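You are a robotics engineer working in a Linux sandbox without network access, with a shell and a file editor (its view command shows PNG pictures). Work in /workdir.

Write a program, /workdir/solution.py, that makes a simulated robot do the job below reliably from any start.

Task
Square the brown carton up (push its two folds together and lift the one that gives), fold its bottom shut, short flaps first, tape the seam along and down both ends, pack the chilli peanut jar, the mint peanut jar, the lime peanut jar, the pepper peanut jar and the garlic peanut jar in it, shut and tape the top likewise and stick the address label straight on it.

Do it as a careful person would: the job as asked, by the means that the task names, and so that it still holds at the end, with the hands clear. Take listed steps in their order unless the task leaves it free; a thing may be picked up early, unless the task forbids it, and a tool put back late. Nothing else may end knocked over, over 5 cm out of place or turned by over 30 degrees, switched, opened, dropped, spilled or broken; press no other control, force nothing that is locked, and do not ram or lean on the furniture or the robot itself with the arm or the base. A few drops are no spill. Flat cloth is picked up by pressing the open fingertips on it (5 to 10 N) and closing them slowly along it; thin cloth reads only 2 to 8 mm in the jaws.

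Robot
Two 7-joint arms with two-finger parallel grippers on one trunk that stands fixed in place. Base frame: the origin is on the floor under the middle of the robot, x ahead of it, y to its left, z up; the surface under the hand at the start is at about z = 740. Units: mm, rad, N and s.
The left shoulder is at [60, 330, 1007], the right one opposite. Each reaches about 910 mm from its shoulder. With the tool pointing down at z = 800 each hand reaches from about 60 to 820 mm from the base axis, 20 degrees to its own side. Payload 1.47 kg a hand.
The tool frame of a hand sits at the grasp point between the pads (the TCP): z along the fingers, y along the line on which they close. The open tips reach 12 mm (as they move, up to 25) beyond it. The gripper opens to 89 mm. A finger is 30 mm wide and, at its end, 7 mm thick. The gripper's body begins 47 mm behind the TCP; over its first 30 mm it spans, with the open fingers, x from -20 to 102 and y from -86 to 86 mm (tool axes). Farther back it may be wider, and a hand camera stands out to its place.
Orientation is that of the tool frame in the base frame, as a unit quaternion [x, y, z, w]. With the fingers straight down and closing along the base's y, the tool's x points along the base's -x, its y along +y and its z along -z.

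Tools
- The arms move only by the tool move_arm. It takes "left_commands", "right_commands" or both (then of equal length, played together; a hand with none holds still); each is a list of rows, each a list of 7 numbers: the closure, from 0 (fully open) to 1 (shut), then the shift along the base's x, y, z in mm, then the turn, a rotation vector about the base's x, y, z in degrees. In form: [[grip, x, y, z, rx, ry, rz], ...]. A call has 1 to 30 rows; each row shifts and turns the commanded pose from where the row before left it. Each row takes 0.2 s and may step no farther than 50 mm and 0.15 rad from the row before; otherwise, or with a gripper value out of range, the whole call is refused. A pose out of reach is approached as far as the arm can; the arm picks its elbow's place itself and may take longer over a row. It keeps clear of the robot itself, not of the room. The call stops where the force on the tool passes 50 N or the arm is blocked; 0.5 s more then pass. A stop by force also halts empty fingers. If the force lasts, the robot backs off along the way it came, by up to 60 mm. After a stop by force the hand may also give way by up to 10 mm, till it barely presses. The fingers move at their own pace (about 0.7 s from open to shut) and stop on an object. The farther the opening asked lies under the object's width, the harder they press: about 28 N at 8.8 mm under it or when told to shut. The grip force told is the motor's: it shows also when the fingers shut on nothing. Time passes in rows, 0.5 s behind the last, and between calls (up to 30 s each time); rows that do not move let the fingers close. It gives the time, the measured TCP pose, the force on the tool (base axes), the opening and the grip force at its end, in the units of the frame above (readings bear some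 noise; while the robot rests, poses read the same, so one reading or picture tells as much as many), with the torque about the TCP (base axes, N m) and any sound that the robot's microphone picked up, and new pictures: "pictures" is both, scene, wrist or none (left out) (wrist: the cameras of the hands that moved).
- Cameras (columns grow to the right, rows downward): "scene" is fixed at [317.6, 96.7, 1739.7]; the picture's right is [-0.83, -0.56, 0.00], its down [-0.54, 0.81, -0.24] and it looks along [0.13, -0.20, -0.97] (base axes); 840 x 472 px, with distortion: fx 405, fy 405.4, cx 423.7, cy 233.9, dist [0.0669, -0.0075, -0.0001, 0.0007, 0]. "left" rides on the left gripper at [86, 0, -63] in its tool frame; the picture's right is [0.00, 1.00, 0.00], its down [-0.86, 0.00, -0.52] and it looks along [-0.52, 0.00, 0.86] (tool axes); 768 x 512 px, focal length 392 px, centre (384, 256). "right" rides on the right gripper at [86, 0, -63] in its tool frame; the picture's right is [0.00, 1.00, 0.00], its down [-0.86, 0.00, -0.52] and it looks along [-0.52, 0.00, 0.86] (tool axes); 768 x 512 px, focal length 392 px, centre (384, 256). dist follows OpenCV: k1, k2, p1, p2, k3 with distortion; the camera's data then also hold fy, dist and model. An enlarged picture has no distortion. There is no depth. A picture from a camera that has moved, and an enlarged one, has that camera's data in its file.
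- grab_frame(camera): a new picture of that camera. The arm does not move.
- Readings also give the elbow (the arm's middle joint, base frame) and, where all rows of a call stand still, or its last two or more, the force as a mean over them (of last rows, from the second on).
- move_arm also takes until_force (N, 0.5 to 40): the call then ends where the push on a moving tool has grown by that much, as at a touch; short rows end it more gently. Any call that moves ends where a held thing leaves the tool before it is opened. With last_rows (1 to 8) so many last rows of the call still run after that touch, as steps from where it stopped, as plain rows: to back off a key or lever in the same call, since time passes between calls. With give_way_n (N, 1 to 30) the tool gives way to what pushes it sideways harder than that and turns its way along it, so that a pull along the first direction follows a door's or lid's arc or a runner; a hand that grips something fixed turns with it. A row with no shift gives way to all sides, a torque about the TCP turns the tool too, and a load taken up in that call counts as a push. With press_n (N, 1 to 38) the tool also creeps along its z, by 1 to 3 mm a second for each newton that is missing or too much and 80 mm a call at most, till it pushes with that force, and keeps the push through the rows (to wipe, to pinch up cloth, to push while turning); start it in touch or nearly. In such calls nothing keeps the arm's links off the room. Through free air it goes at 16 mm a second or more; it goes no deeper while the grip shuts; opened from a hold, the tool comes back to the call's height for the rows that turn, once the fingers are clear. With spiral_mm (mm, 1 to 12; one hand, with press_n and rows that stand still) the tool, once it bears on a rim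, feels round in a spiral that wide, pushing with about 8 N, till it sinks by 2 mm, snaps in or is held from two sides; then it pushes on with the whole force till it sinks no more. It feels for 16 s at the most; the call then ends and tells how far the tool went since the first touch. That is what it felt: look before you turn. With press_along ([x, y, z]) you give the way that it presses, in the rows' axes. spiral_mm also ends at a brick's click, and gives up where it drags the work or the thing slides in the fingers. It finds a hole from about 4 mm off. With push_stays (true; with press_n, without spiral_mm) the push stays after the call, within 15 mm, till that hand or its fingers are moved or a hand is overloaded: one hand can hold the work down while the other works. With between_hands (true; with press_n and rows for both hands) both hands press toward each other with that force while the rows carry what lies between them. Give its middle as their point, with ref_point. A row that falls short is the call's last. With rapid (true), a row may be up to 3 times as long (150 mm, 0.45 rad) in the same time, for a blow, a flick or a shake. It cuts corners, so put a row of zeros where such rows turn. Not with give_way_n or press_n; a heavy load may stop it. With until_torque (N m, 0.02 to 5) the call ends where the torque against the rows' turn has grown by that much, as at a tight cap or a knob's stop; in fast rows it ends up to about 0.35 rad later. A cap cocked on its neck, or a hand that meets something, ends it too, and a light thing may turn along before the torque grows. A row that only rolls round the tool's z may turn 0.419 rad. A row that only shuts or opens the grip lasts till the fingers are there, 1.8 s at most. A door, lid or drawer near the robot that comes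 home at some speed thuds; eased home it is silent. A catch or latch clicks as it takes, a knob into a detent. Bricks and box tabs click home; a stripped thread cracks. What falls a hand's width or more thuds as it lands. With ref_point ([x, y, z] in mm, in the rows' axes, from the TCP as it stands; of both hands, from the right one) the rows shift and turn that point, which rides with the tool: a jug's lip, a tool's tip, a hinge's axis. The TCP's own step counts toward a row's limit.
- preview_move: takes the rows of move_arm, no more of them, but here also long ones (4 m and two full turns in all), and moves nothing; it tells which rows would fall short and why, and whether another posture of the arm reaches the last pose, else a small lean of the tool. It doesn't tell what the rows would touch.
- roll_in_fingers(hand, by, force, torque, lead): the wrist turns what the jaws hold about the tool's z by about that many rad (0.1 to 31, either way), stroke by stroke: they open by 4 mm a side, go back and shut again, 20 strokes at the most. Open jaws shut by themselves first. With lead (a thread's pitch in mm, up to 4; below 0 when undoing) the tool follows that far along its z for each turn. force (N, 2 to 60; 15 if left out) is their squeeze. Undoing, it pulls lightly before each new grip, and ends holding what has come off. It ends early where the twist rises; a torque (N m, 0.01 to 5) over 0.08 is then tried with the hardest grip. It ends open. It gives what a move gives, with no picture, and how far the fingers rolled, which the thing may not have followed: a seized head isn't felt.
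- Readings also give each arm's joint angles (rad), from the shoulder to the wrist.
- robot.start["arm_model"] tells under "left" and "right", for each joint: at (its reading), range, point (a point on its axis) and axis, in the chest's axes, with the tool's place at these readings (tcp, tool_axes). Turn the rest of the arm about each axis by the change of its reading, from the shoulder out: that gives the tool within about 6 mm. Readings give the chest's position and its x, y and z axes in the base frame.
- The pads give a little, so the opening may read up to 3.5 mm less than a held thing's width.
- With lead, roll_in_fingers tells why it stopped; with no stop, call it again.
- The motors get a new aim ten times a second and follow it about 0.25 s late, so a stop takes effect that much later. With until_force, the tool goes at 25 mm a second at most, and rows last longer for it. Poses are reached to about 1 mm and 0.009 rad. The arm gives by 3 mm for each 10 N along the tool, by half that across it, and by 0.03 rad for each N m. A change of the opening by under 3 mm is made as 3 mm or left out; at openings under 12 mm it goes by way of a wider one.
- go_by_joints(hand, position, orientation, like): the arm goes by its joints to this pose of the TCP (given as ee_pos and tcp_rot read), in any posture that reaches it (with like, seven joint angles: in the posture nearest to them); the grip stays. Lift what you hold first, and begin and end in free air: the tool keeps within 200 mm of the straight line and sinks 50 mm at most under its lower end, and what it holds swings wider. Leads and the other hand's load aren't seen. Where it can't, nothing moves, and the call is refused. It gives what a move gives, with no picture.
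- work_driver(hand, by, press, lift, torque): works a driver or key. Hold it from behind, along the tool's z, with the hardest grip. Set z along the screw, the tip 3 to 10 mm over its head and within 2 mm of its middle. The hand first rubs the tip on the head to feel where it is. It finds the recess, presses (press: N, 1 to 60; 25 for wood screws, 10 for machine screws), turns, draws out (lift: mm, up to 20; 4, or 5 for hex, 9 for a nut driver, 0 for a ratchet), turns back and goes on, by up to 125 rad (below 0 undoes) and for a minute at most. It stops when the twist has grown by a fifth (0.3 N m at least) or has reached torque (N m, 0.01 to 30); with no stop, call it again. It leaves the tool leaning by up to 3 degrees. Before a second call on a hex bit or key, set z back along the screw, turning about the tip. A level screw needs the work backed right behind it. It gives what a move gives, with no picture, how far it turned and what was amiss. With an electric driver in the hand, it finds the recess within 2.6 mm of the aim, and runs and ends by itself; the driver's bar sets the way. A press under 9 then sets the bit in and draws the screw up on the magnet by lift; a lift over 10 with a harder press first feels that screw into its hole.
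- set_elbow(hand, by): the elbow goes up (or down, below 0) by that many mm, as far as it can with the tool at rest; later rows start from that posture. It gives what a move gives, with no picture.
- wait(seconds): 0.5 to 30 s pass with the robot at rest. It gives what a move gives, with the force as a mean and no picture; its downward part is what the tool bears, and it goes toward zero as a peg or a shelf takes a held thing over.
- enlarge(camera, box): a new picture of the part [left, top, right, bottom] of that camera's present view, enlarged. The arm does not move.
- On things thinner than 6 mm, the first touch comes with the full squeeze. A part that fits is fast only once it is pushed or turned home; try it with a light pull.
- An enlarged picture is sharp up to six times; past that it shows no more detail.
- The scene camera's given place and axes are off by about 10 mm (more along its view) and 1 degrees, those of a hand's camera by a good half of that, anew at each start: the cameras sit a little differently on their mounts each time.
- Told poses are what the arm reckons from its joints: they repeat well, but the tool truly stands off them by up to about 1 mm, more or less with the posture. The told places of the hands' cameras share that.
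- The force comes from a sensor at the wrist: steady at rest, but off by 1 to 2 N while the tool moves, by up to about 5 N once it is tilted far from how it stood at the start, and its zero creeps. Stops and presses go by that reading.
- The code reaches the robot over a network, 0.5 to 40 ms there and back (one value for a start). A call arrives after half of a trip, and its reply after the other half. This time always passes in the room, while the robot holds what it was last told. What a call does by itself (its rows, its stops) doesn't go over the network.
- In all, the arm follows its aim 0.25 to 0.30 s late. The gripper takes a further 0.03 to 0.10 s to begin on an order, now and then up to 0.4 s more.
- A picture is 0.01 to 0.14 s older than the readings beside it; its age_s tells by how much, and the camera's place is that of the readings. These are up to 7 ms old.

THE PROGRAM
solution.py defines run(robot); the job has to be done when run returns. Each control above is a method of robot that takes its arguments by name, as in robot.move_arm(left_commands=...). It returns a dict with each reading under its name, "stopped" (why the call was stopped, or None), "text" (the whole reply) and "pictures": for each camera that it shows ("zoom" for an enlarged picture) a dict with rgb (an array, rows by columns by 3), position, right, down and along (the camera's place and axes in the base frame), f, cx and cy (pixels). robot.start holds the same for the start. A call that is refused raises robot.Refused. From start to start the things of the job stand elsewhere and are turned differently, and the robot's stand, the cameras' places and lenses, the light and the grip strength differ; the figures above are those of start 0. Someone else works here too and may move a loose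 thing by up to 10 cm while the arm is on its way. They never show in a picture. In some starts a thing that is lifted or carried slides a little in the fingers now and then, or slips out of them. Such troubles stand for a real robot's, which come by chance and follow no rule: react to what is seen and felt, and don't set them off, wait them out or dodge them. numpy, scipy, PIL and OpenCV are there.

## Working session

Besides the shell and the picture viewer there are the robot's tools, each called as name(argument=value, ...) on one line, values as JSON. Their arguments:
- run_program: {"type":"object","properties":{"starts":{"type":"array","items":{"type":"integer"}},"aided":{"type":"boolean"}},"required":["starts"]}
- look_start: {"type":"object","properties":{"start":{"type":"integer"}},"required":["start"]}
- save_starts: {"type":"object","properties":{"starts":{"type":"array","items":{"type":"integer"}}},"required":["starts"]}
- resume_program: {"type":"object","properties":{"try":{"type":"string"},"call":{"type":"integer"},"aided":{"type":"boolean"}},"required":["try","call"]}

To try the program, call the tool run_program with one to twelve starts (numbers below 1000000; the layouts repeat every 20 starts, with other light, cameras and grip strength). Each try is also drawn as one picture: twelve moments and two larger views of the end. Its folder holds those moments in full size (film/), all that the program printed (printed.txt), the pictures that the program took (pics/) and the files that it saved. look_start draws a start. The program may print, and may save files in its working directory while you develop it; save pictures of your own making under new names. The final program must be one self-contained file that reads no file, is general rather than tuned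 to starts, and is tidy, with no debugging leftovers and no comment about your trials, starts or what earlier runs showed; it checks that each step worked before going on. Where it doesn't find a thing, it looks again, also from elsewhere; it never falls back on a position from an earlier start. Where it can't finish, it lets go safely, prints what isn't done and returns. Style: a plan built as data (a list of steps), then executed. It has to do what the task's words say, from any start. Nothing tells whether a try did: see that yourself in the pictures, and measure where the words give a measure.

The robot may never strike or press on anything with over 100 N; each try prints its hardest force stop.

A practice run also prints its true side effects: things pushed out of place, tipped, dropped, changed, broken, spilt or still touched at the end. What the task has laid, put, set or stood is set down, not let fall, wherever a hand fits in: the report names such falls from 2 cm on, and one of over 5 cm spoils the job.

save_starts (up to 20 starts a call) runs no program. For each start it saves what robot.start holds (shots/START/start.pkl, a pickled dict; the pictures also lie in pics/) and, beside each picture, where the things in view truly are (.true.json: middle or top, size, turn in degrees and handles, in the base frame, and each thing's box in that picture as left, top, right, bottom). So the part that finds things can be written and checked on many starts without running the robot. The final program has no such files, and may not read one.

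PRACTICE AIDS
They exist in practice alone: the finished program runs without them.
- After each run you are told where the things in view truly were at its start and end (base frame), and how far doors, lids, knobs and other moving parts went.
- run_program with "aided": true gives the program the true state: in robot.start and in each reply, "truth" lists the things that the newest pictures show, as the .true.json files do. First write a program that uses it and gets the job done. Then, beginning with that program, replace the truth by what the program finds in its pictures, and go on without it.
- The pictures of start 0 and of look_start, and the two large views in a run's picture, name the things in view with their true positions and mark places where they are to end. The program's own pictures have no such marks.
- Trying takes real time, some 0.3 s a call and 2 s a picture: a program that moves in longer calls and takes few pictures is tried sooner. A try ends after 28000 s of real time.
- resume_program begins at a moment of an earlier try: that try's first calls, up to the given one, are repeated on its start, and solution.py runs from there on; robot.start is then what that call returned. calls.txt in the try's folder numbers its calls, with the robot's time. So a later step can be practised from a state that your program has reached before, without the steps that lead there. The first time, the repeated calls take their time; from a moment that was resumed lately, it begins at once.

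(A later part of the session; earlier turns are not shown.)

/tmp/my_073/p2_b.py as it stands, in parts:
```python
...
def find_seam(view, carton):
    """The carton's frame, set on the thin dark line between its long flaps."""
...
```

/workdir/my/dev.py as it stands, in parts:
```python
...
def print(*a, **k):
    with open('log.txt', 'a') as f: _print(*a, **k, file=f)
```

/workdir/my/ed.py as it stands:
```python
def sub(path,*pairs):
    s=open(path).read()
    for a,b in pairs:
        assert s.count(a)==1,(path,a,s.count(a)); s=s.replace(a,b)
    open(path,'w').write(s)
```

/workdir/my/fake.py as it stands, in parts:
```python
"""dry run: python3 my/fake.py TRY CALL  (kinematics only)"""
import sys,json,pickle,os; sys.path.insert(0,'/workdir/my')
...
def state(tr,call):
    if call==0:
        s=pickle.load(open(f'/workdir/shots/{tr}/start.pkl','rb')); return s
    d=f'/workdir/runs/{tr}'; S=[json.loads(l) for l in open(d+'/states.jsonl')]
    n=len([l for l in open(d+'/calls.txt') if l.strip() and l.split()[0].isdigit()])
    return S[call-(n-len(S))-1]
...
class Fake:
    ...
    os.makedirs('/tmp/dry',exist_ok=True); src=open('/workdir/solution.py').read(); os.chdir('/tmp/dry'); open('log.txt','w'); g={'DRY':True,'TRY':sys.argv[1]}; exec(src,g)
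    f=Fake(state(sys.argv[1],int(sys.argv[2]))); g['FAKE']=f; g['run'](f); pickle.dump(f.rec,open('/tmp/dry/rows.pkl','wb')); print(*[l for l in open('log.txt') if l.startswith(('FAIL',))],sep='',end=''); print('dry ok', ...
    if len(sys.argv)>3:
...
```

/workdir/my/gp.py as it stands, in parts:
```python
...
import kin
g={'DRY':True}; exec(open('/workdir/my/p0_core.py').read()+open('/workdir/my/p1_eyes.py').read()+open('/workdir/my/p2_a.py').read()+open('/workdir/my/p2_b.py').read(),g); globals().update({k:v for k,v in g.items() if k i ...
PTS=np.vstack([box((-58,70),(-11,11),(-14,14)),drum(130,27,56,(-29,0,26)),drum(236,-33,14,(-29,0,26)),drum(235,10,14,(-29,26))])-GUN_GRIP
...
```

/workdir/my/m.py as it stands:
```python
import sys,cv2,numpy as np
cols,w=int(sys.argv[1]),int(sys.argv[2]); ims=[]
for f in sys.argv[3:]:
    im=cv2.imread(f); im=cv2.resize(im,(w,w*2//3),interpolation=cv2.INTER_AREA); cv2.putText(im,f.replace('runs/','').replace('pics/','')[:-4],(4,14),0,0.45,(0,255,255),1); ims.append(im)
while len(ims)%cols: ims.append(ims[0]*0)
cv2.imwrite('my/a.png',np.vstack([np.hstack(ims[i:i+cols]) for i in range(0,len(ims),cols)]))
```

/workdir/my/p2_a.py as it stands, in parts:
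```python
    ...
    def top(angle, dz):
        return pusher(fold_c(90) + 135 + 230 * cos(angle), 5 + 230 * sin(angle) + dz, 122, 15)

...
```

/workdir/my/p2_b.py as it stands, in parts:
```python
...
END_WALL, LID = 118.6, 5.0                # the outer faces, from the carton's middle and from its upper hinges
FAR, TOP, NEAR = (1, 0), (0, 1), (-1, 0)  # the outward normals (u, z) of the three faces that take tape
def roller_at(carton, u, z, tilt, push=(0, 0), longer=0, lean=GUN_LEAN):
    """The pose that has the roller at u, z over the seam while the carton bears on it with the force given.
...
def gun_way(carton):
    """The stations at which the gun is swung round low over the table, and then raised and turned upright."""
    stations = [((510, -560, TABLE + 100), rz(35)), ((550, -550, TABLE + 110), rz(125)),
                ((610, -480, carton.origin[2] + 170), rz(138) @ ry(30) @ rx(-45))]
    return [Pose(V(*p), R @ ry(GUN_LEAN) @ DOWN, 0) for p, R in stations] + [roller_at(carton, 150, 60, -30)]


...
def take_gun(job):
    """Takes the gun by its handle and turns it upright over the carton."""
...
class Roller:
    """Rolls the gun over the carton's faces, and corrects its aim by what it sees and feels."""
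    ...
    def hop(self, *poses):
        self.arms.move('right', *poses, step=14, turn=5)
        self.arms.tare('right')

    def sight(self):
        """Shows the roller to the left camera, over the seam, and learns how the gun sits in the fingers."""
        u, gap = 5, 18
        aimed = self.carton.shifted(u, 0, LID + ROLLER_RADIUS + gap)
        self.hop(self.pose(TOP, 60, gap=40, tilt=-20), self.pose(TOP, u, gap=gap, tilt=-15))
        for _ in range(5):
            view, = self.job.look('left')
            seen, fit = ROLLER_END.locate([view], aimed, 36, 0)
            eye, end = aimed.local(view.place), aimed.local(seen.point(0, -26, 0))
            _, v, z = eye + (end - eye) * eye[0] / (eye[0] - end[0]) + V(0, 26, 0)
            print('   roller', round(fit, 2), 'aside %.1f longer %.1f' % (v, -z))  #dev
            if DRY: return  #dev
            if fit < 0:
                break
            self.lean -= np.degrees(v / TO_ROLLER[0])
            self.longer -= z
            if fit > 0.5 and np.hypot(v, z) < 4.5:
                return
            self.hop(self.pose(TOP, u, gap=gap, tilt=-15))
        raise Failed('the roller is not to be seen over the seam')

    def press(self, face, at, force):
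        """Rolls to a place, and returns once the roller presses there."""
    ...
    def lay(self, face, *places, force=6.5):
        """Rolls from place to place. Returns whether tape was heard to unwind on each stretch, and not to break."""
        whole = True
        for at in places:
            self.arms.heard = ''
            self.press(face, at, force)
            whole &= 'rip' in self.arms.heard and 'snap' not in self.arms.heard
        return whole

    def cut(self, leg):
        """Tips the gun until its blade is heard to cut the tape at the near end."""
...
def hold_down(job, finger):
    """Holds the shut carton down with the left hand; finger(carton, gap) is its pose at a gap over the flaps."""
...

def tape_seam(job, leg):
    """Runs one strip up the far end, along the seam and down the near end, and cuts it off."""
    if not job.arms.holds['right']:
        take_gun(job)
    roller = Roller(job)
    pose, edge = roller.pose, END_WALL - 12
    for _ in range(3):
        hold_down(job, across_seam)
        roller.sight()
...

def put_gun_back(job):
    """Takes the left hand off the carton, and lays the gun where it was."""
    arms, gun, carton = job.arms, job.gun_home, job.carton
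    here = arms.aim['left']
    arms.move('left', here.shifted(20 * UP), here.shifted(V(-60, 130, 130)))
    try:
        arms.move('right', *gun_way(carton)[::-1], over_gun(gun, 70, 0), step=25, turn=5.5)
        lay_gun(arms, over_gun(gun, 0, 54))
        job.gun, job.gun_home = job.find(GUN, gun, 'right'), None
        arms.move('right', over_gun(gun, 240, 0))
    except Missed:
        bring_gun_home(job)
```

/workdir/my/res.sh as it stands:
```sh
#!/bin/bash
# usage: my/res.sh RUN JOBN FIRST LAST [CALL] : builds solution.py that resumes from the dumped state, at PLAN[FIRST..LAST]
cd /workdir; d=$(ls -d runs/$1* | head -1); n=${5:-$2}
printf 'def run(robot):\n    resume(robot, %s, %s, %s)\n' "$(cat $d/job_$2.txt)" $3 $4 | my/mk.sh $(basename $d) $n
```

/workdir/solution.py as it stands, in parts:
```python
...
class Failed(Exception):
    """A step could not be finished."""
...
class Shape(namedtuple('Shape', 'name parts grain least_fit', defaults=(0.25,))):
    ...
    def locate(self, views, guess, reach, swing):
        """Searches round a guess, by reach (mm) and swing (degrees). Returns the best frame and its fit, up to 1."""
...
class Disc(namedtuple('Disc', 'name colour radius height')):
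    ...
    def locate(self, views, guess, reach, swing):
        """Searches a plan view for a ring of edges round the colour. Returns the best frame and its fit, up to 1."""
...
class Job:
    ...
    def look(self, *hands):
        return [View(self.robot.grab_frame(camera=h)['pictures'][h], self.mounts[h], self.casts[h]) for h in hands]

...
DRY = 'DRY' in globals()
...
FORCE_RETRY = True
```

```bash
cd /workdir && cat > /tmp/rips.py <<'E'
import glob,re
for d in sorted(glob.glob('runs/079_*')+glob.glob('runs/08[45]_*')):
    out='';pend=''
    for l in open(d+'/log.txt'):
        if 'heard' in l: pend+='r'*l.count('rip')+'S'*l.count('snap')
        m=re.match(r'\[\d+\] at (\S+) felt',l)
        if m: out+=' %s%s'%(m.group(1),pend); pend=''
        m=re.match(r'\[\d+\] cut (\d+)',l)
        if m and pend: out+=' c%s%s'%(m.group(1),pend); pend=''
        if re.match('== (6|19) ',l): print(d[5:].replace('start',''),out); out=''
E
python3 /tmp/rips.py
```

```text
079_16  -56 -25r -3r 107 107 80r 45r 0rr -45rr -78rr -107r -4r -4 -4 -4 -50r -50 c41S
079_16  -44r -25r -3r 107r 80r 45r 0rr -45rr -45 -78rr -107r -4r -4 -4 -38r c41S
079_22  -56 -25r -3r 107r 107 80r 45r 0rr -45rr -78rr -107r -4 -4r -4 -4 -50r c44S
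079_22  -44r -25r -3r 107r 80r 45r 0rr -45rr -78rr -107r -4 -4 -4 -4r -38r c44S
079_24  -56 -25r -3r 107r 107 80r 45r 0rr 0 -45rr -78rr -107r -4 -4 -4r -50r -50 c41S
079_24  -44r -25r -3r 107r 80r 45r 0r -45rrr -78rr -107r -4r -4 -38r c44S
079_25  -56 -25r -3r 107r 80r 45r 0rr -45rr -78rr -107r -4 -4r -4 -4 -50r c41S
079_25  -44r -25rS -3r 107r 80r 45r -44Sr -25r -3r 107r 80r 45r 0r -45rrr -78rr -107r -4r -38r c44S
079_26  -56 -25r -3r 107r 80r 45r 0r -45rrr -78rr -107r -4r -4 -50r c44S
079_26  -44r -25r -3r 107r 80r 45r 0r -45rrr -78rr -107r -4r -4 -4 -38r c44S
079_28  -56 -25r -3r 107r 80 45r -56S -25r -3r 107r 80r 45r 0rr -45rr -78rr -107r -4 -4r -50r c41S
079_28  -44r -44 -25r -3r 107r 80r 45r 0r -45rrr -78rr -107r -4r -38r c44S
079_29  -56 -25r -3r 107r 80r 45r 0rr -45rr -78rr -107r -4r -4 -50r c44S
079_29  -44r -25r -3r 107r 80r 45r 0r -45rrr -78rr -107r -4r -4 -38r -38 c44S
079_34  -56 -56 -25r -3r 107 107r 80r 45r 0rr -45rr -78rr -107r -4 -4r -4 -50r -50 c44S
079_34  -44r -25r -3r 107r 80r 45r 0r -45rrr -78rr -107r -4r -4 -4 -38r c44S
079_41  -56 -25r -3r 107r 80r 45r 0rr -45rr -78rr -107r -4 -4 -4r -4 -50r c41S
079_41  -44r -25r -3r 107r 80r 45r 0rr -45rr -78rr -107r -4r -4 -4 -38r c44S
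084_19  -56 -25r -3r 107r 80 45r -56S -25r -3r 107 80r 45r 0rr -45r -78rr -107r -4 -4 -4r -4 -50r c44S
084_19  -44r -25r -3r 107r 80r 45r 0rr -45r -45 -78rr -107r -4r -4 -38r c44S
084_21  -56 -25r -3r 107r 80r 45r 0r -45rrr -78rr -107r -4 -4r -4 -50r c44S
084_21  -44r -25r -3r 107r 80r 45r 0rr -45rr -78rr -107r -4 -4 -4r -38r c44S
084_23  -56 -25r -3r 107r 80r 45r 0rr -45rr -78rr -107r -4r -4 -50r c44S
084_23  -44r -25r -3r 107r 80r 45r 0r -45rrr -78rr -107r -4r -4 -38r c44S
084_25  -56 -25r -3r 107 107r 80 45r -56S -25r -3r 107r 80r 45r 0rr -45rr -78rr -107r -4 -4 -4r -4 -50r c44S
084_25  -44r -25r -3r 107r 80r 45r 0rr -45rr -78rr -107r -4r -4 -4 -4 -38r c44S
084_31  -56 -25r -3r 107r 80r 45r 0rr -45rr -45 -78rr -107r -4 -4r -4 -4 -50r c44S
084_31  -44r -25r -3r 107r 80r 45r 0r -45rrr -78rr -107r -4 -4r -4 -38r c44S
084_33  -56 -25r -3r 107r 80r 45r 0rr -45rr -78rr -107r -4 -4 -4r -4 -4 -50r c44S
084_33  -44rrS -25rS -3r 107r 80r 45r -44Sr -25r -3r 107r 80r 45r 0rr -45rr -78rr -107r -4 -4 -4 -4r -38r -38 c44S
084_40  -56 -25r -3r 107 107r 80r 45r 0r -45rrr -45 -78rr -107r -4r -4 -50r c44S
084_40  -44r -25r -3r 107r 80r 45r 0rr -45rr -78rr -107r -4 -4 -4r -4 -4 -38r c44S
084_44  -56 -25r -3r 107r 80r 45r 0r -45rrr -78rr -107r -4r -4 -50r -50 c41S
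084_44  -44r -25r -3r 107r 80r 45r 0r -45rrr -78rr -107r -4 -4r -38r c44S
084_47  -56 -25r -3r 107r 80r 45r 0rr -45rr -78rr -107r -4 -4r -4 -50r c41S
084_47  -44r -44 -25r -3r 107r 80r 45r 0r -45rrr -78rr -107r -4r -38r c44S
084_49  -56 -25r -3r 107 80rr 45r 0rr -45rr -78rr -107r -4 -4 -4r -4 -4 -50r c41S
084_49  -44r -25r -3r 107r 80r 45r 0rr -45rr -78rr -107r -4 -4 -4r -38r c44S
```

```bash
cd /workdir && awk '/== 17/,/== 19/' runs/084_start33/log.txt | cut -c1-170 | head -48; echo; awk '/== 17/,/== 19/' runs/079_start25/log.txt | cut -c1-170 | sed -n '4,32p'; for d in runs/084_*; do grep "at -44" $d/log.txt | cut -c1-110 | head -1; done
```

```text
== 17 fold its top shut 328 t 624 [0.5, 0.35, 0.34, 2.0, -0.24, 0.55, -1.35] [-0.05, -0.34, -0.12, 2.33, 0.47, 1.1, 1.93]
[332] see tape gun [ 373.3 -534.8  769. ] -0.9 fit 0.91 moved 1 err [-2.7  1.2  0. ] 0.1 1.8s
[336] gun r p[ 418.2 -536.1  839.3] F[ 0.1  0.5 -4.4] w22.0
== 5 take the tape gun 338 t 648 [0.5, 0.35, 0.34, 2.0, -0.24, 0.55, -1.35] [-0.18, 0.46, -0.18, 1.52, 1.22, 1.33, -1.3]
   seam [0.  2.  3.5] 1.25 0.359
[343] see roller [ 515.  -143.2  873. ] -42.7 fit 0.84 moved 5  0.2s
   roller 0.84 aside 6.0 longer 1.4
[346] see roller [ 516.5 -146.4  873. ] -42.7 fit 0.97 moved 3  0.3s
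   roller 0.97 aside 2.1 longer -0.6
   [349 move_arm] heard: rip, snap, rip
[349] at -44 felt 7.4 longer 3.8 [-2.  0.  0.] [7.4 0.5 0.4] 22.4 left [-10.2   1.7  19.8]
   [350 move_arm] heard: snap, rip
[350] at -25 felt 5.7 longer 3.8 [-0.3  0.   0. ] [ 5.7  0.1 -0.3] 22.4 left [-10.1   1.4  19.8]
   [351 move_arm] heard: rip
[351] at -3 felt 6.5 longer 3.8 [-0.7  0.   0. ] [6.5 0.3 0.2] 22.4 left [-10.3   1.8  19.6]
   [352 move_arm] heard: rip
[354] at 107 felt 12.2 longer 3.8 [-0.1  0.   0. ] [-1.1 -0.3 12.2] 22.0 left [-8.5  1.6 18.3]
   [355 move_arm] heard: rip
[355] at 80 felt 8.6 longer 7.7 [-0.1  0.   0. ] [1.3 0.  8.6] 22.0 left [-9.3  1.9 18.9]
   [356 move_arm] heard: rip
[356] at 45 felt 8.2 longer 8.8 [-0.1  0.   0. ] [ 1.3 -0.1  8.2] 22.0 left [-9.2  1.8 18.9]
[359] see roller [ 511.1 -147.8  873. ] -42.7 fit 0.92 moved 3  0.2s
   roller 0.92 aside -0.4 longer 1.3
   [360 move_arm] heard: snap
   [362 move_arm] heard: rip
[362] at -44 felt 5.4 longer 10.9 [-0.1  0.   0. ] [ 5.4  0.1 -0.4] 22.0 left [-7.7  1.7 19.6]
   [363 move_arm] heard: rip
[363] at -25 felt 5.1 longer 10.9 [-0.8  0.   0. ] [ 5.1  0.2 -0.6] 22.0 left [-8.4  1.5 20.2]
   [364 move_arm] heard: rip
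[364] at -3 felt 6.1 longer 10.9 [-1.9  0.   0. ] [ 6.1 -0.1 -0.5] 22.4 left [-8.3  1.3 20.4]
   [367 move_arm] heard: rip
[367] at 107 felt 6.7 longer 10.9 [-1.8  0.   0. ] [0.2 0.9 6.7] 22.0 left [-7.6  1.2 19.5]
   [368 move_arm] heard: rip
[368] at 80 felt 6.9 longer 12.0 [-1.8  0.   0. ] [ 0.9 -0.2  6.9] 22.0 left [-7.5  1.4 19.5]
   [369 move_arm] heard: rip
[369] at 45 felt 7.7 longer 12.2 [-1.8  0.   0. ] [ 0.8 -0.4  7.7] 22.0 left [-7.7  1.4 19.6]
   [373 move_arm] heard: rip, rip
[373] at 0 felt 6.7 longer 12.8 [-1.8  0.   0. ] [ 0.6 -0.3  6.7] 22.0 left [-8.6  0.8 18.5]
   [374 move_arm] heard: rip, rip
[374] at -45 felt 7.0 longer 12.9 [-1.8  0.   0. ] [ 0.4 -0.3  7. ] 22.0 left [-8.9  1.3 19.1]
   [375 move_arm] heard: rip, rip
[375] at -78 felt 6.7 longer 13.1 [-1.8  0.   0. ] [0.4 0.1 6.7] 22.0 left [-8.7  1.  18.9]
   [376 move_arm] heard: rip
[376] at -107 felt 7.6 longer 13.2 [-1.8  0.   0. ] [ 0.6 -0.1  7.6] 22.0 left [-8.8  0.8 19. ]
[379] at -4 felt 0.1 longer 13.8 [-1.8  0.   0. ] [-0.1 -0.  -0.2] 22.0 left [-8.6  1.  18.8]
[380] at -4 felt 2.1 longer 13.8 [-1.8  0.  -3.2] [-2.1 -0.   0.2] 22.0 left [-8.4  0.8 19.2]
[381] at -4 felt 3.4 longer 13.8 [-1.8  0.  -5.4] [-3.4 -0.5 -0. ] 22.0 left [-8.3  1.1 18.9]
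   [382 move_arm] heard: rip

== 5 take the tape gun 341 t 631 [0.5, 0.37, 0.33, 1.96, -0.24, 0.56, -1.37] [0.06, 0.51, -0.52, 1.51, 1.36, 1.43, -1.32]
   seam [-0.   2.   3.5] 1.0 0.372
[346] see roller [ 519.8 -149.9  873. ] -43.4 fit 0.95 moved 1  0.1s
   roller 0.95 aside -1.1 longer -0.1
   [349 move_arm] heard: rip
[349] at -44 felt 5.6 longer 2.9 [-2.  0.  0.] [5.6 0.7 0.1] 22.0 left [-8.7 -0.3 19.3]
   [350 move_arm] heard: snap, rip
[350] at -25 felt 5.6 longer 2.9 [-2.5  0.   0. ] [ 5.6  0.2 -0.5] 22.3 left [-8.7 -0.4 19.1]
   [351 move_arm] heard: rip
[351] at -3 felt 6.1 longer 2.9 [-2.9  0.   0. ] [ 6.1  0.1 -0.5] 22.3 left [-9.  -0.4 19.3]
   [352 move_arm] heard: rip
[354] at 107 felt 11.3 longer 2.9 [-2.7  0.   0. ] [-0.4  0.3 11.3] 22.0 left [-7.9 -0.5 18.5]
   [355 move_arm] heard: rip
[355] at 80 felt 9.0 longer 6.3 [-2.7  0.   0. ] [1.  0.1 9. ] 22.0 left [-8.5 -0.3 18.9]
   [356 move_arm] heard: rip
[356] at 45 felt 8.5 longer 7.5 [-2.7  0.   0. ] [1.  0.2 8.5] 22.0 left [-8.7 -0.4 19.1]
[359] see roller [ 522.9 -149.3  873. ] -43.4 fit 0.98 moved 3  0.1s
   roller 0.98 aside 0.0 longer -1.4
   [360 move_arm] heard: snap
   [362 move_arm] heard: rip
[362] at -44 felt 4.9 longer 7.1 [-2.7  0.   0. ] [ 4.9 -0.1  0.4] 22.0 left [-8.7 -0.5 19. ]
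   [363 move_arm] heard: rip
[363] at -25 felt 5.2 longer 7.1 [-4.1  0.   0. ] [ 5.2 -0.  -0.6] 22.3 left [-8.9 -0.6 19.1]
   [364 move_arm] heard: rip
[364] at -3 felt 5.4 longer 7.1 [-5.  0.  0.] [ 5.4 -0.3 -0.7] 22.3 left [-8.8 -0.5 19.1]
   [367 move_arm] heard: rip
[367] at 107 felt 8.0 longer 7.1 [-5.7  0.   0. ] [ 0.6 -0.2  8. ] 22.0 left [-8.2 -0.4 18.8]
   [368 move_arm] heard: rip
[368] at 80 felt 6.4 longer 8.8 [-5.7  0.   0. ] [ 0.7 -0.2  6.4] 22.0 left [-8.  -0.6 18.7]
[373] at -44 felt 4.6 longer 3.9 [-2.  0.  0.] [4.6 0.4 0.4] 21.9 left [-9.6  2.3 20.4]
[340] at -44 felt 8.0 longer 5.2 [-2.  0.  0.] [8.  0.6 0.8] 22.4 left [-10.2   1.9  19.7]
[337] at -44 felt 5.0 longer 2.6 [-2.  0.  0.] [ 5.   0.3 -0.4] 22.1 left [-9.   0.8 19.3]
[395] at -44 felt 4.9 longer 2.7 [-2.  0.  0.] [4.9 0.2 0.2] 22.0 left [-9.7  2.1 19.5]
[341] at -44 felt 4.6 longer 2.9 [-2.  0.  0.] [4.6 0.5 0.5] 22.0 left [-10.3   1.5  20.6]
[349] at -44 felt 7.4 longer 3.8 [-2.  0.  0.] [7.4 0.5 0.4] 22.4 left [-10.2   1.7  19.8]
[345] at -44 felt 7.5 longer 3.1 [-2.  0.  0.] [7.5 1.1 0.2] 22.4 left [-10.5   1.2  21.8]
[335] at -44 felt 4.9 longer 4.2 [-2.  0.  0.] [4.9 0.4 0.1] 21.9 left [-9.8  0.5 20.9]
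[357] at -44 felt 3.7 longer 4.0 [-2.  0.  0.] [3.7 0.2 0.2] 22.1 left [-9.1  0.1 19.9]
[344] at -44 felt 5.5 longer 6.0 [-2.  0.  0.] [5.5 0.2 0.6] 22.0 left [-10.3   1.2  20.1]
```

```bash
cd /workdir && cat > /tmp/far.py <<'E'
import glob,re,json,sys
for d in sorted(sum([glob.glob('runs/%s_*'%p) for p in sys.argv[1:]],[])):
    S={s['n']:s for s in map(json.loads,open(d+'/states.jsonl'))}
    rows=[]
    for l in open(d+'/log.txt'):
        m=re.match(r'\[(\d+)\] at (\S+) felt (\S+) longer (\S+) \[.*?\] \[.*?\] (\S+) left',l)
        if m: rows.append([float(x) for x in m.groups()])
        if re.match('== (6|19) ',l):
            n=int(rows[0][0]); top=[r for r in rows if r[1]==107][0]
            print(d[5:].replace('start',''),'grip %.0f'%S[n]['right_finger_force'],' '.join('%d:%.1fN/%.1f'%(r[1],r[2],r[4]) for r in rows[:3]),'| 107: %.1f'%top[2],'longer %.1f -> %.1f'%(rows[0][3],rows[-1][3]),'T',S[n]['right_wrist_torque'], 'near',' '.join('%.1f/%.1f'%(r[2],r[4]) for r in rows[-2:])); rows=[]
E
python3 /tmp/far.py 079 084
```

```text
079_16 grip 28 -56:5.4N/21.8 -25:5.4N/22.6 -3:5.3N/22.6 | 107: 0.1 longer 7.3 -> 6.0 T [-0.46, -0.61, -0.1] near 4.2/21.8 5.5/21.8
079_16 grip 28 -44:6.4N/21.8 -25:5.0N/22.6 -3:5.5N/22.6 | 107: 6.9 longer 3.3 -> 4.7 T [-0.5, -0.7, 0.07] near 4.7/21.8 5.4/21.8
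079_22 grip 28 -56:5.6N/22.1 -25:6.0N/22.3 -3:5.7N/22.3 | 107: 1.7 longer 5.2 -> 4.7 T [-0.51, -0.55, -0.06] near 5.2/22.1 5.6/22.1
079_22 grip 28 -44:6.3N/22.3 -25:5.5N/22.3 -3:5.7N/22.3 | 107: 6.9 longer 3.9 -> 6.8 T [-0.56, -0.73, 0.01] near 5.0/22.1 5.0/22.1
079_24 grip 28 -56:6.1N/22.0 -25:5.4N/22.3 -3:5.9N/22.3 | 107: 1.9 longer 6.6 -> 5.1 T [-0.31, -0.54, 0.24] near 4.4/22.0 5.4/22.0
079_24 grip 28 -44:4.4N/22.0 -25:4.5N/22.3 -3:5.3N/22.3 | 107: 7.1 longer 3.8 -> 6.3 T [0.02, -0.4, 0.33] near 5.2/22.0 5.2/22.0
079_25 grip 29 -56:6.6N/22.0 -25:5.2N/22.3 -3:5.9N/22.3 | 107: 7.7 longer 3.1 -> 8.1 T [-0.73, -0.63, -0.09] near 4.9/22.0 5.6/22.0
079_25 grip 28 -44:5.6N/22.0 -25:5.6N/22.3 -3:6.1N/22.3 | 107: 11.3 longer 2.9 -> 10.8 T [-0.66, -0.7, -0.03] near 5.5/22.0 5.6/22.0
079_26 grip 28 -56:4.9N/22.0 -25:5.3N/22.5 -3:5.9N/22.5 | 107: 6.0 longer 2.8 -> 5.2 T [-0.47, -0.5, -0.05] near 4.9/22.0 5.2/22.0
079_26 grip 28 -44:6.2N/22.5 -25:5.6N/22.5 -3:5.9N/22.5 | 107: 7.5 longer 1.4 -> 4.6 T [-0.6, -0.74, 0.02] near 5.2/22.0 5.8/22.0
079_28 grip 28 -56:6.9N/22.4 -25:5.5N/22.4 -3:5.9N/22.4 | 107: 5.0 longer 5.4 -> 11.4 T [-0.76, -0.67, -0.08] near 4.7/22.1 4.9/22.1
079_28 grip 28 -44:3.2N/22.1 -44:5.2N/22.1 -25:4.7N/22.4 | 107: 6.6 longer 5.0 -> 7.4 T [-0.4, -0.43, 0.0] near 6.7/22.1 6.1/22.1
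079_29 grip 28 -56:5.1N/22.1 -25:5.3N/22.1 -3:5.8N/22.4 | 107: 4.9 longer 2.8 -> 4.3 T [-0.51, -0.41, 0.02] near 5.1/22.1 4.8/22.1
079_29 grip 28 -44:4.9N/22.1 -25:5.3N/22.4 -3:5.9N/22.4 | 107: 8.1 longer 1.9 -> 6.6 T [-0.54, -0.57, 0.03] near 4.5/22.1 5.8/22.1
079_34 grip 28 -56:4.1N/22.1 -56:6.1N/22.1 -25:5.1N/22.5 | 107: 3.1 longer 5.9 -> 6.9 T [-0.54, -0.45, -0.01] near 4.4/22.1 5.2/22.1
079_34 grip 28 -44:4.6N/22.1 -25:4.9N/22.5 -3:5.8N/22.5 | 107: 6.6 longer 3.9 -> 6.6 T [-0.55, -0.48, 0.15] near 5.5/22.1 6.2/22.1
079_41 grip 28 -56:7.5N/22.4 -25:5.4N/22.4 -3:6.1N/22.4 | 107: 6.8 longer 8.4 -> 11.0 T [-0.91, -0.64, 0.09] near 5.2/21.9 5.5/21.9
079_41 grip 28 -44:7.3N/22.4 -25:5.8N/22.4 -3:5.4N/22.4 | 107: 12.3 longer 3.9 -> 9.9 T [-0.61, -0.72, 0.18] near 5.0/21.9 5.7/21.9
084_19 grip 28 -56:6.5N/21.9 -25:5.4N/21.9 -3:5.7N/21.9 | 107: 4.7 longer 9.0 -> 11.0 T [-0.42, -0.65, 0.07] near 4.6/21.9 5.6/21.9
084_19 grip 28 -44:4.6N/21.9 -25:4.9N/21.9 -3:5.4N/22.4 | 107: 6.7 longer 3.9 -> 5.4 T [-0.28, -0.45, 0.22] near 5.1/21.9 5.1/21.9
084_21 grip 28 -56:5.8N/22.0 -25:4.6N/22.0 -3:5.9N/22.0 | 107: 6.8 longer 4.3 -> 7.3 T [-0.68, -0.6, -0.14] near 4.6/22.0 5.7/22.0
084_21 grip 28 -44:8.0N/22.4 -25:5.2N/22.4 -3:6.2N/22.4 | 107: 7.0 longer 5.2 -> 8.8 T [-0.81, -0.82, 0.06] near 4.8/22.0 5.3/22.0
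084_23 grip 28 -56:5.0N/22.1 -25:5.0N/22.5 -3:6.1N/22.5 | 107: 4.2 longer 4.8 -> 6.8 T [-0.55, -0.49, 0.01] near 5.6/22.1 5.0/22.1
084_23 grip 28 -44:5.0N/22.1 -25:5.5N/22.5 -3:5.8N/22.5 | 107: 7.1 longer 2.6 -> 6.0 T [-0.59, -0.57, 0.12] near 5.6/22.1 4.9/22.1
084_25 grip 28 -56:6.8N/22.3 -25:5.5N/22.3 -3:6.3N/22.3 | 107: 2.2 longer 4.8 -> 4.7 T [-0.77, -0.64, 0.0] near 5.4/22.0 4.8/22.0
084_25 grip 28 -44:4.9N/22.0 -25:5.1N/22.3 -3:5.3N/22.3 | 107: 7.5 longer 2.7 -> 6.9 T [-0.5, -0.5, 0.08] near 4.9/22.0 5.4/22.0
084_31 grip 28 -56:5.9N/22.0 -25:5.2N/22.4 -3:6.2N/22.4 | 107: 7.1 longer 3.3 -> 4.3 T [-0.61, -0.63, -0.1] near 5.0/22.0 5.3/22.0
084_31 grip 28 -44:4.6N/22.0 -25:4.7N/22.0 -3:6.2N/22.4 | 107: 7.1 longer 2.9 -> 7.0 T [-0.46, -0.53, 0.01] near 4.7/22.0 6.1/22.0
084_33 grip 28 -56:8.1N/22.0 -25:5.5N/22.4 -3:6.4N/22.4 | 107: 6.7 longer 8.3 -> 11.0 T [-0.76, -1.0, -0.15] near 4.9/22.0 4.7/22.0
084_33 grip 28 -44:7.4N/22.4 -25:5.7N/22.4 -3:6.5N/22.4 | 107: 12.2 longer 3.8 -> 13.8 T [-0.69, -0.81, 0.03] near 4.4/22.0 5.4/22.0
084_40 grip 28 -56:5.8N/22.0 -25:4.7N/22.0 -3:6.2N/22.0 | 107: 2.5 longer 3.4 -> 3.8 T [-0.57, -0.5, 0.0] near 4.6/22.0 5.6/22.0
084_40 grip 28 -44:7.5N/22.4 -25:5.7N/22.4 -3:6.3N/22.4 | 107: 7.9 longer 3.1 -> 6.9 T [-0.72, -0.83, 0.08] near 5.1/22.0 5.2/22.0
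084_44 grip 28 -56:5.5N/21.9 -25:6.4N/22.4 -3:5.7N/22.4 | 107: 4.8 longer 4.3 -> 4.7 T [-0.89, -0.46, -0.04] near 4.3/21.9 5.8/21.9
084_44 grip 28 -44:4.9N/21.9 -25:4.8N/21.9 -3:5.3N/22.4 | 107: 6.8 longer 4.2 -> 6.5 T [-0.75, -0.53, -0.11] near 4.7/21.9 5.7/21.9
084_47 grip 27 -56:7.9N/22.3 -25:5.4N/22.3 -3:6.0N/22.3 | 107: 9.9 longer 4.5 -> 9.5 T [-0.8, -0.85, -0.18] near 4.9/22.1 5.4/22.1
084_47 grip 28 -44:3.7N/22.1 -44:5.6N/22.3 -25:5.0N/22.3 | 107: 6.9 longer 4.0 -> 7.1 T [-0.35, -0.54, -0.08] near 5.3/22.1 5.1/22.1
084_49 grip 28 -56:6.0N/22.0 -25:6.0N/22.4 -3:5.9N/22.4 | 107: 4.0 longer 4.7 -> 7.0 T [-0.6, -0.88, -0.23] near 5.1/22.0 5.5/22.0
084_49 grip 28 -44:5.5N/22.0 -25:5.7N/22.4 -3:5.8N/22.4 | 107: 6.7 longer 6.0 -> 8.7 T [-0.45, -0.76, -0.05] near 5.1/22.0 6.2/22.0
```

```bash
cd /workdir && ls runs/084_start19/pics/1[3-9]*.png runs/084_start25/pics/1[3-9]*.png runs/084_start33/pics/[34]*.png | tr '\n' ' ' | sed 's/runs\/084_//g'; cat > /tmp/thr.py <<'E'
import glob,re
for d in sorted(glob.glob('runs/079_*')+glob.glob('runs/08[45]_*')):
    out='';pend=''
    for l in open(d+'/log.txt'):
        if 'heard' in l: pend+='r'*l.count('rip')
        m=re.match(r'\[\d+\] at (\S+) felt (\S+)',l)
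        if m:
            if m.group(1) in('-4','107'): out+=' %s%s%s'%('T' if m.group(1)=='107' else '',m.group(2),pend)
            pend=''
    print(d[5:].replace('start',''),out)
E
echo; python3 /tmp/thr.py
```

```text
start19/pics/130_left.png start19/pics/134_left.png start19/pics/137_left.png start19/pics/152_left.png start19/pics/188_left.png start19/pics/196_right.png start25/pics/130_left.png start25/pics/133_left.png start25/pics/149_left.png start25/pics/152_left.png start25/pics/190_left.png start25/pics/198_right.png start33/pics/303_left.png start33/pics/307_left.png start33/pics/308_left.png start33/pics/316_left.png start33/pics/325_left.png start33/pics/329_left.png start33/pics/330_left.png start33/pics/337_left.png start33/pics/345_left.png start33/pics/350_left.png start33/pics/351_right.png start33/pics/358_left.png start33/pics/359_right.png start33/pics/379_right.png start33/pics/388_left.png start33/pics/391_left.png start33/pics/394_left.png start33/pics/408_left.png start33/pics/441_left.png start33/pics/449_right.png start33/pics/456_right.png start33/pics/462_right.png start33/pics/466_right.png start33/pics/467_right.png start33/pics/470_right.png start33/pics/471_right.png start33/pics/497_right.png start33/pics/498_right.png 
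079_16  T0.1 T3.8 2.5r 3.8 4.3 5.4 T6.9r 3.3r 4.1 4.7
079_19 
079_22  T1.7r T4.6 2.8 2.7r 4.1 5.2 T6.9r 0.4 2.5 3.7 5.0r
079_23 
079_24  T1.9r T5.3 1.4 4.1 4.6r T7.1r 4.2r 5.2
079_25  T7.7r 3.0 4.3r 4.5 4.9 T11.3r T8.0r 5.5r
079_26  T6.0r 3.9r 4.9 T7.5r 3.7r 4.3 5.2
079_28  T5.0r T11.8r 3.6 4.7r T6.6r 6.7r
079_29  T4.9r 4.0r 5.1 T8.1r 3.6r 5.4
079_31 
079_34  T3.1 T5.2r 3.1 4.0r 4.9 T6.6r 3.8r 3.6 5.5
079_41  T6.8r 3.3 4.0 4.4r 5.2 T12.3r 4.3r 4.5 5.0
084_19  T4.7r T4.2 3.4 3.9 3.4r 4.6 T6.7r 4.5r 5.1
084_21  T6.8r 3.4 4.2r 4.6 T7.0r 0.3 3.0 4.8r
084_23  T4.2r 4.4r 5.6 T7.1r 4.2r 5.6
084_25  T2.2 T5.0r T6.9r 1.4 3.4 4.5r 5.4 T7.5r 2.8r 4.3 3.8 4.9
084_31  T7.1r 3.3 4.1r 4.5 5.0 T7.1r 1.9 4.5r 4.7
084_33  T6.7r 0.2 2.6 3.8r 3.9 4.9 T12.2r T6.7r 0.1 2.1 3.4 4.6r
084_40  T2.5 T7.0r 4.3r 4.6 T7.9r 0.1 1.9 4.2r 4.4 5.1
084_44  T4.8r 3.2r 4.9 T6.8r 3.7 4.7r
084_47  T9.9r 2.8 2.9r 4.9 T6.9r 5.3r
084_49  T4.0 0.8 2.9 2.9r 4.2 5.1 T6.7r 1.7 3.6 5.1r
085_21  T5.9r T6.8r 3.6 4.8r
```

```bash
cd /workdir && r=runs/084_start; python3 my/m.py 3 560 ${r}19/pics/152_left.png ${r}25/pics/149_left.png ${r}33/pics/408_left.png ${r}33/pics/466_right.png ${r}33/pics/462_right.png ${r}33/pics/497_right.png
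```

```text
(no output)
```

View /workdir/my/a.png

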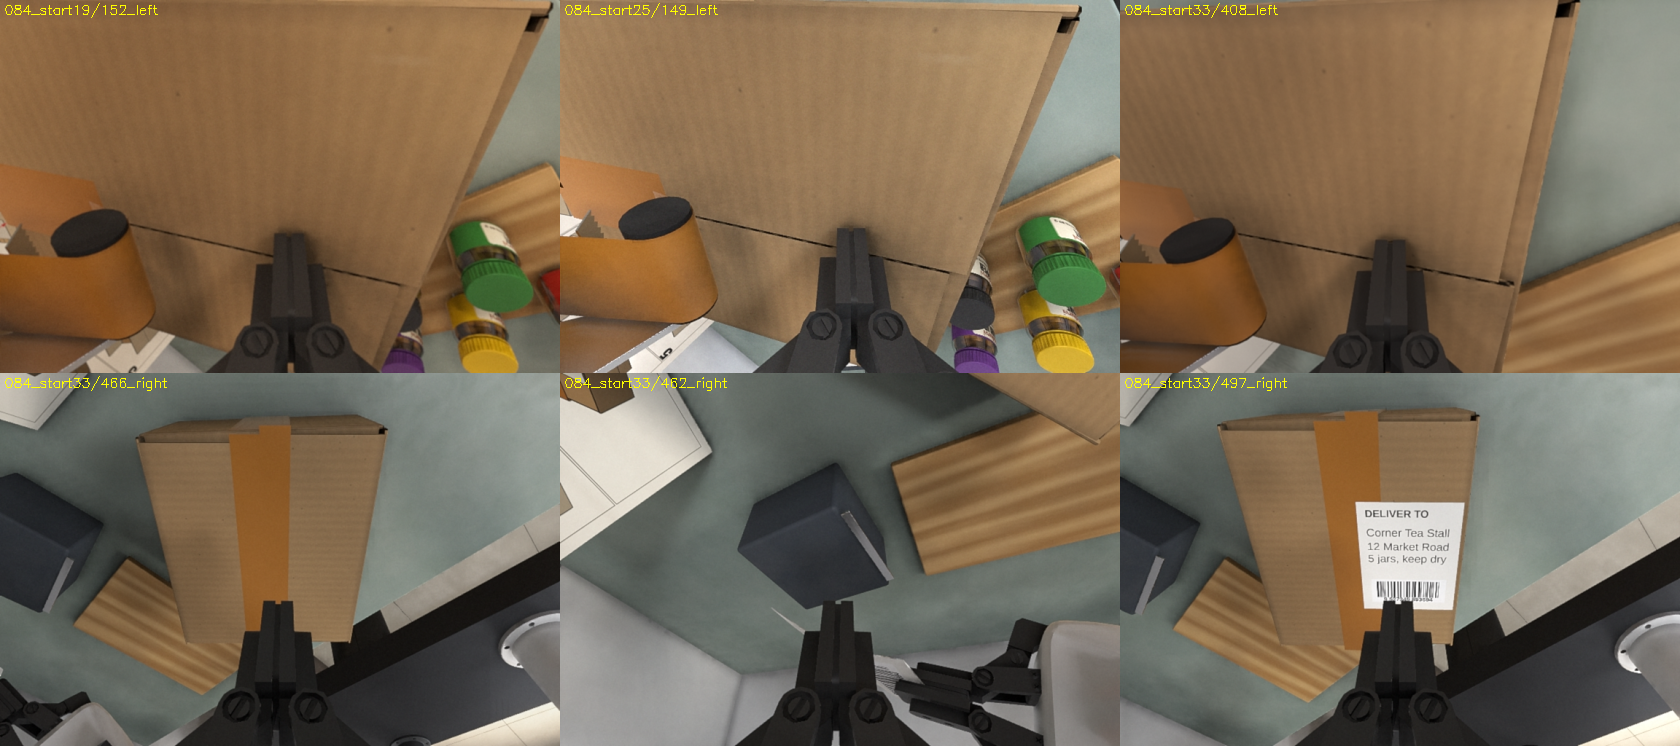

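```bash
cd /workdir && python3 - <<'E'
exec(open('/workdir/my/ed.py').read())
s=open('my/p2_b.py').read()
a=s.index('def tape_seam'); b=s.index('def put_gun_back')
s=s[:a]+'''def run_strip(job, roller, leg):
    """Runs a strip up the far end, along the seam and down the near end. Returns whether it lies there in one piece."""
    carton, pose, edge = job.carton, roller.pose, END_WALL - 12
    hold_down(job, across_seam)
    roller.sight()
    roller.hop(pose(TOP, 60, gap=30, tilt=-20), pose(TOP, END_WALL + 26, gap=25, tilt=-30), pose(FAR, -leg - 6, gap=12))
    roller.press(FAR, -leg - 6, 6)
    job.arms.heard = ''
    whole = roller.lay(FAR, -25, -3, force=6)
    roller.hop(pose(FAR, -3, gap=5), pose(FAR, LID + 22, tilt=-30), pose(TOP, edge, gap=8))
    if FORCE_RETRY and FORCE_RETRY.pop(): whole = False  #dev
    if not whole:
        return False
    roller.press(TOP, edge, 4.5)
    roller.press(TOP, 80, 6.5)
    if not roller.lay(TOP, 45):
        return False
    hold_down(job, beside_seam)
    whole = roller.lay(TOP, 0, -45, -78, -edge)
    roller.hop(pose(TOP, -edge, gap=6), pose(TOP, -END_WALL - 18, gap=3, tilt=50), pose(NEAR, -4, gap=9))
    roller.press(NEAR, -4, 6.5)
    whole &= roller.lay(NEAR, -leg)
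    whole &= roller.cut(leg)
    roller.hop(roller_at(carton, -170, 50, 25))
    whole &= find_seam(*job.look('left'), carton, 4, 1.5) is None or DRY
    roller.hop(roller_at(carton, 0, 60, 0), gun_way(carton)[-1])
    if FORCE_RETRY and FORCE_RETRY.pop(): whole = False  #dev
    return whole


def tape_seam(job, leg):
    """Tapes the seam; over a strip that has broken or missed it, runs another."""
    if not job.arms.holds['right']:
        take_gun(job)
    roller = Roller(job)
    for _ in range(4):
        if run_strip(job, roller, leg):
            return
        print('The strip does not lie in one piece along the seam.')
    raise Failed('the seam cannot be taped')


'''+s[b:]
open('my/p2_b.py','w').write(s)
sub('my/p2_b.py',
('''        whole = True
        for at in places:
            self.arms.heard = ''
            self.press(face, at, force)
            whole &= 'rip' in self.arms.heard and 'snap' not in self.arms.heard
        return whole
''','''        unwound = True
        for at in places:
            before = len(self.arms.heard)
            self.press(face, at, force)
            unwound &= 'rip' in self.arms.heard[before:]
        return unwound and 'snap' not in self.arms.heard
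'''),
("ROLLER_END.locate([view], aimed, 36, 0)","ROLLER_END.locate([view], aimed, 48, 0)"))
sub('my/fake.py',("f=Fake(state(sys.argv[1],int(sys.argv[2])))","f=Fake(next(s for s in (state(sys.argv[1],int(sys.argv[2])-k) for k in range(5)) if 'left_joint angles' in s))"))
E
my/res.sh 084_start21 77 4 7 | grep -v "link 8" | tail -5; echo "FORCE_RETRY = [1, 0, 1]" >> solution.py;  python3 my/fake.py 084_start21 77 | grep -v "link 8" | tail
```

```text
call 7: pair 6.0 links (8, 8) row 8
call 8: pair 23.0 links (8, 8) row 0
dry ok 84 calls 158 s {'left': array([-0.3,  0.3,  0.7,  1.6,  0.5,  1.6, -2. ]), 'right': array([ 1.5,  0.7, -2.3,  2.5,  1.1,  1. ,  1.9])}
call 7: pair 6.0 links (8, 8) row 8
call 8: pair 23.0 links (8, 8) row 0
dry ok 142 calls 256 s {'left': array([-0.3,  0.3,  0.7,  1.6,  0.5,  1.6, -2. ]), 'right': array([ 1.2,  1. , -2.2,  2.5,  1.3,  1.3,  1.8])}
```

resume_program(try="084_start21", call=77, aided=true)

```text
start 21: the program ran to its end; ended at 411 s after 125 calls; force stops 0; side effects: none; picture: runs/086_start21/film.png
truly, at the start (base frame, mm): brown carton middle [506.0, -117.0, 742.0], turned -86.0 degrees; chilli peanut jar middle [387.0, 189.0, 788.0], turned -108.0 degrees; brown carton inside top [462.0, -119.0, 838.0], turned -86.0 degrees; mint peanut jar middle [418.0, 91.0, 788.0], turned -99.0 degrees; lime peanut jar middle [478.0, 175.0, 788.0], turned -90.0 degrees; pepper peanut jar middle [509.0, 77.0, 788.0], turned -108.0 degrees; garlic peanut jar middle [569.0, 161.0, 788.0], turned -99.0 degrees; address label middle [690.0, 71.0, 815.0], turned -91.0 degrees; jar board middle [471.0, 129.0, 745.0], turned -99.0 degrees; brown carton left bottom flap middle [410.0, -103.0, 749.0],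 turned to 0.0 degrees (shut 90.0, open 0.0); brown carton front bottom flap middle [408.0, -123.0, 742.0], turned to 0.0 degrees (shut 90.0, open 0.0); brown carton left wall middle [505.0, -97.0, 749.0], turned to 2.0 degrees (shut 90.0, open 0.0); brown carton left top flap middle [600.0, -90.0, 749.0], turned to 0.0 degrees (shut 90.0, open 0.0); brown carton back bottom flap middle [420.0, -312.0, 752.0], turned to 0.0 degrees (shut 90.0, open 0.0); brown carton back wall middle [519.0, -306.0, 752.0], turned to 178.0 degrees (shut 90.0, open 0.0); brown carton front top flap middle [605.0, -110.0, 742.0], turned to 0.0 degrees (shut 90.0, open 0.0)
truly, at the end (base frame, mm): brown carton middle [582.0, -85.0, 886.0], turned 136.0 degrees; chilli peanut jar middle [387.0, 189.0, 788.0], turned -108.0 degrees; brown carton inside top [515.0, -155.0, 931.0], turned 136.0 degrees; mint peanut jar middle [418.0, 91.0, 788.0], turned -99.0 degrees; lime peanut jar middle [478.0, 175.0, 788.0], turned -90.0 degrees; pepper peanut jar middle [538.0, 85.0, 788.0], turned -106.0 degrees; garlic peanut jar middle [569.0, 161.0, 788.0], turned -99.0 degrees; address label middle [690.0, 71.0, 815.0], turned -91.0 degrees; brown carton right bottom flap middle [462.0, -106.0, 933.0], turned to 90.0 degrees (shut 90.0, open 0.0); brown carton right wall middle [428.0, -72.0, 886.0], turned to 88.0 degrees (shut 90.0, open 0.0); brown carton front bottom flap middle [548.0, -120.0, 937.0], turned to 90.2 degrees (shut 90.0, open 0.0); red tape gun middle [493.0, -542.0, 769.0], turned -7.0 degrees; brown carton back bottom flap middle [476.0, -185.0, 937.0], turned to 90.2 degrees (shut 90.0, open 0.0); brown carton left bottom flap middle [563.0, -199.0, 933.0], turned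 to 90.0 degrees (shut 90.0, open 0.0); brown carton back wall middle [443.0, -220.0, 886.0], turned to 92.0 degrees (shut 90.0, open 0.0); jar board middle [471.0, 129.0, 745.0], turned -99.0 degrees
truly, parts that move: brown carton left bottom flap turns from 90 (shut) to 0 (open) degrees: 0 at the start, -0.2 to 90 on the way, 90 at the end; brown carton front bottom flap turns from 90 (shut) to 0 (open) degrees: 0 at the start, -2 to 90.3 on the way, 90.2 at the end; brown carton left wall turns from 90 (shut) to 0 (open) degrees: 2 at the start, 2 to 90.6 on the way, 88 at the end; brown carton left top flap turns from 90 (shut) to 0 (open) degrees: 0 at the start, 0 to 0.1 on the way, 0.1 at the end; brown carton back bottom flap turns from 90 (shut) to 0 (open) degrees: 0 at the start, -1.8 to 90.3 on the way, 90.2 at the end; brown carton back wall turns from 90 (shut) to 0 (open) degrees: 178 at the start, 89.4 to 178 on the way, 92 at the end; brown carton front top flap turns from 90 (shut) to 0 (open) degrees: 0 at the start, -1.1 to 0.5 on the way, 0.2 at the end; brown carton right bottom flap turns from 90 (shut) to 0 (open) degrees: 0.2 at the start, 0.2 to 90 on the way, 90 at the end
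```

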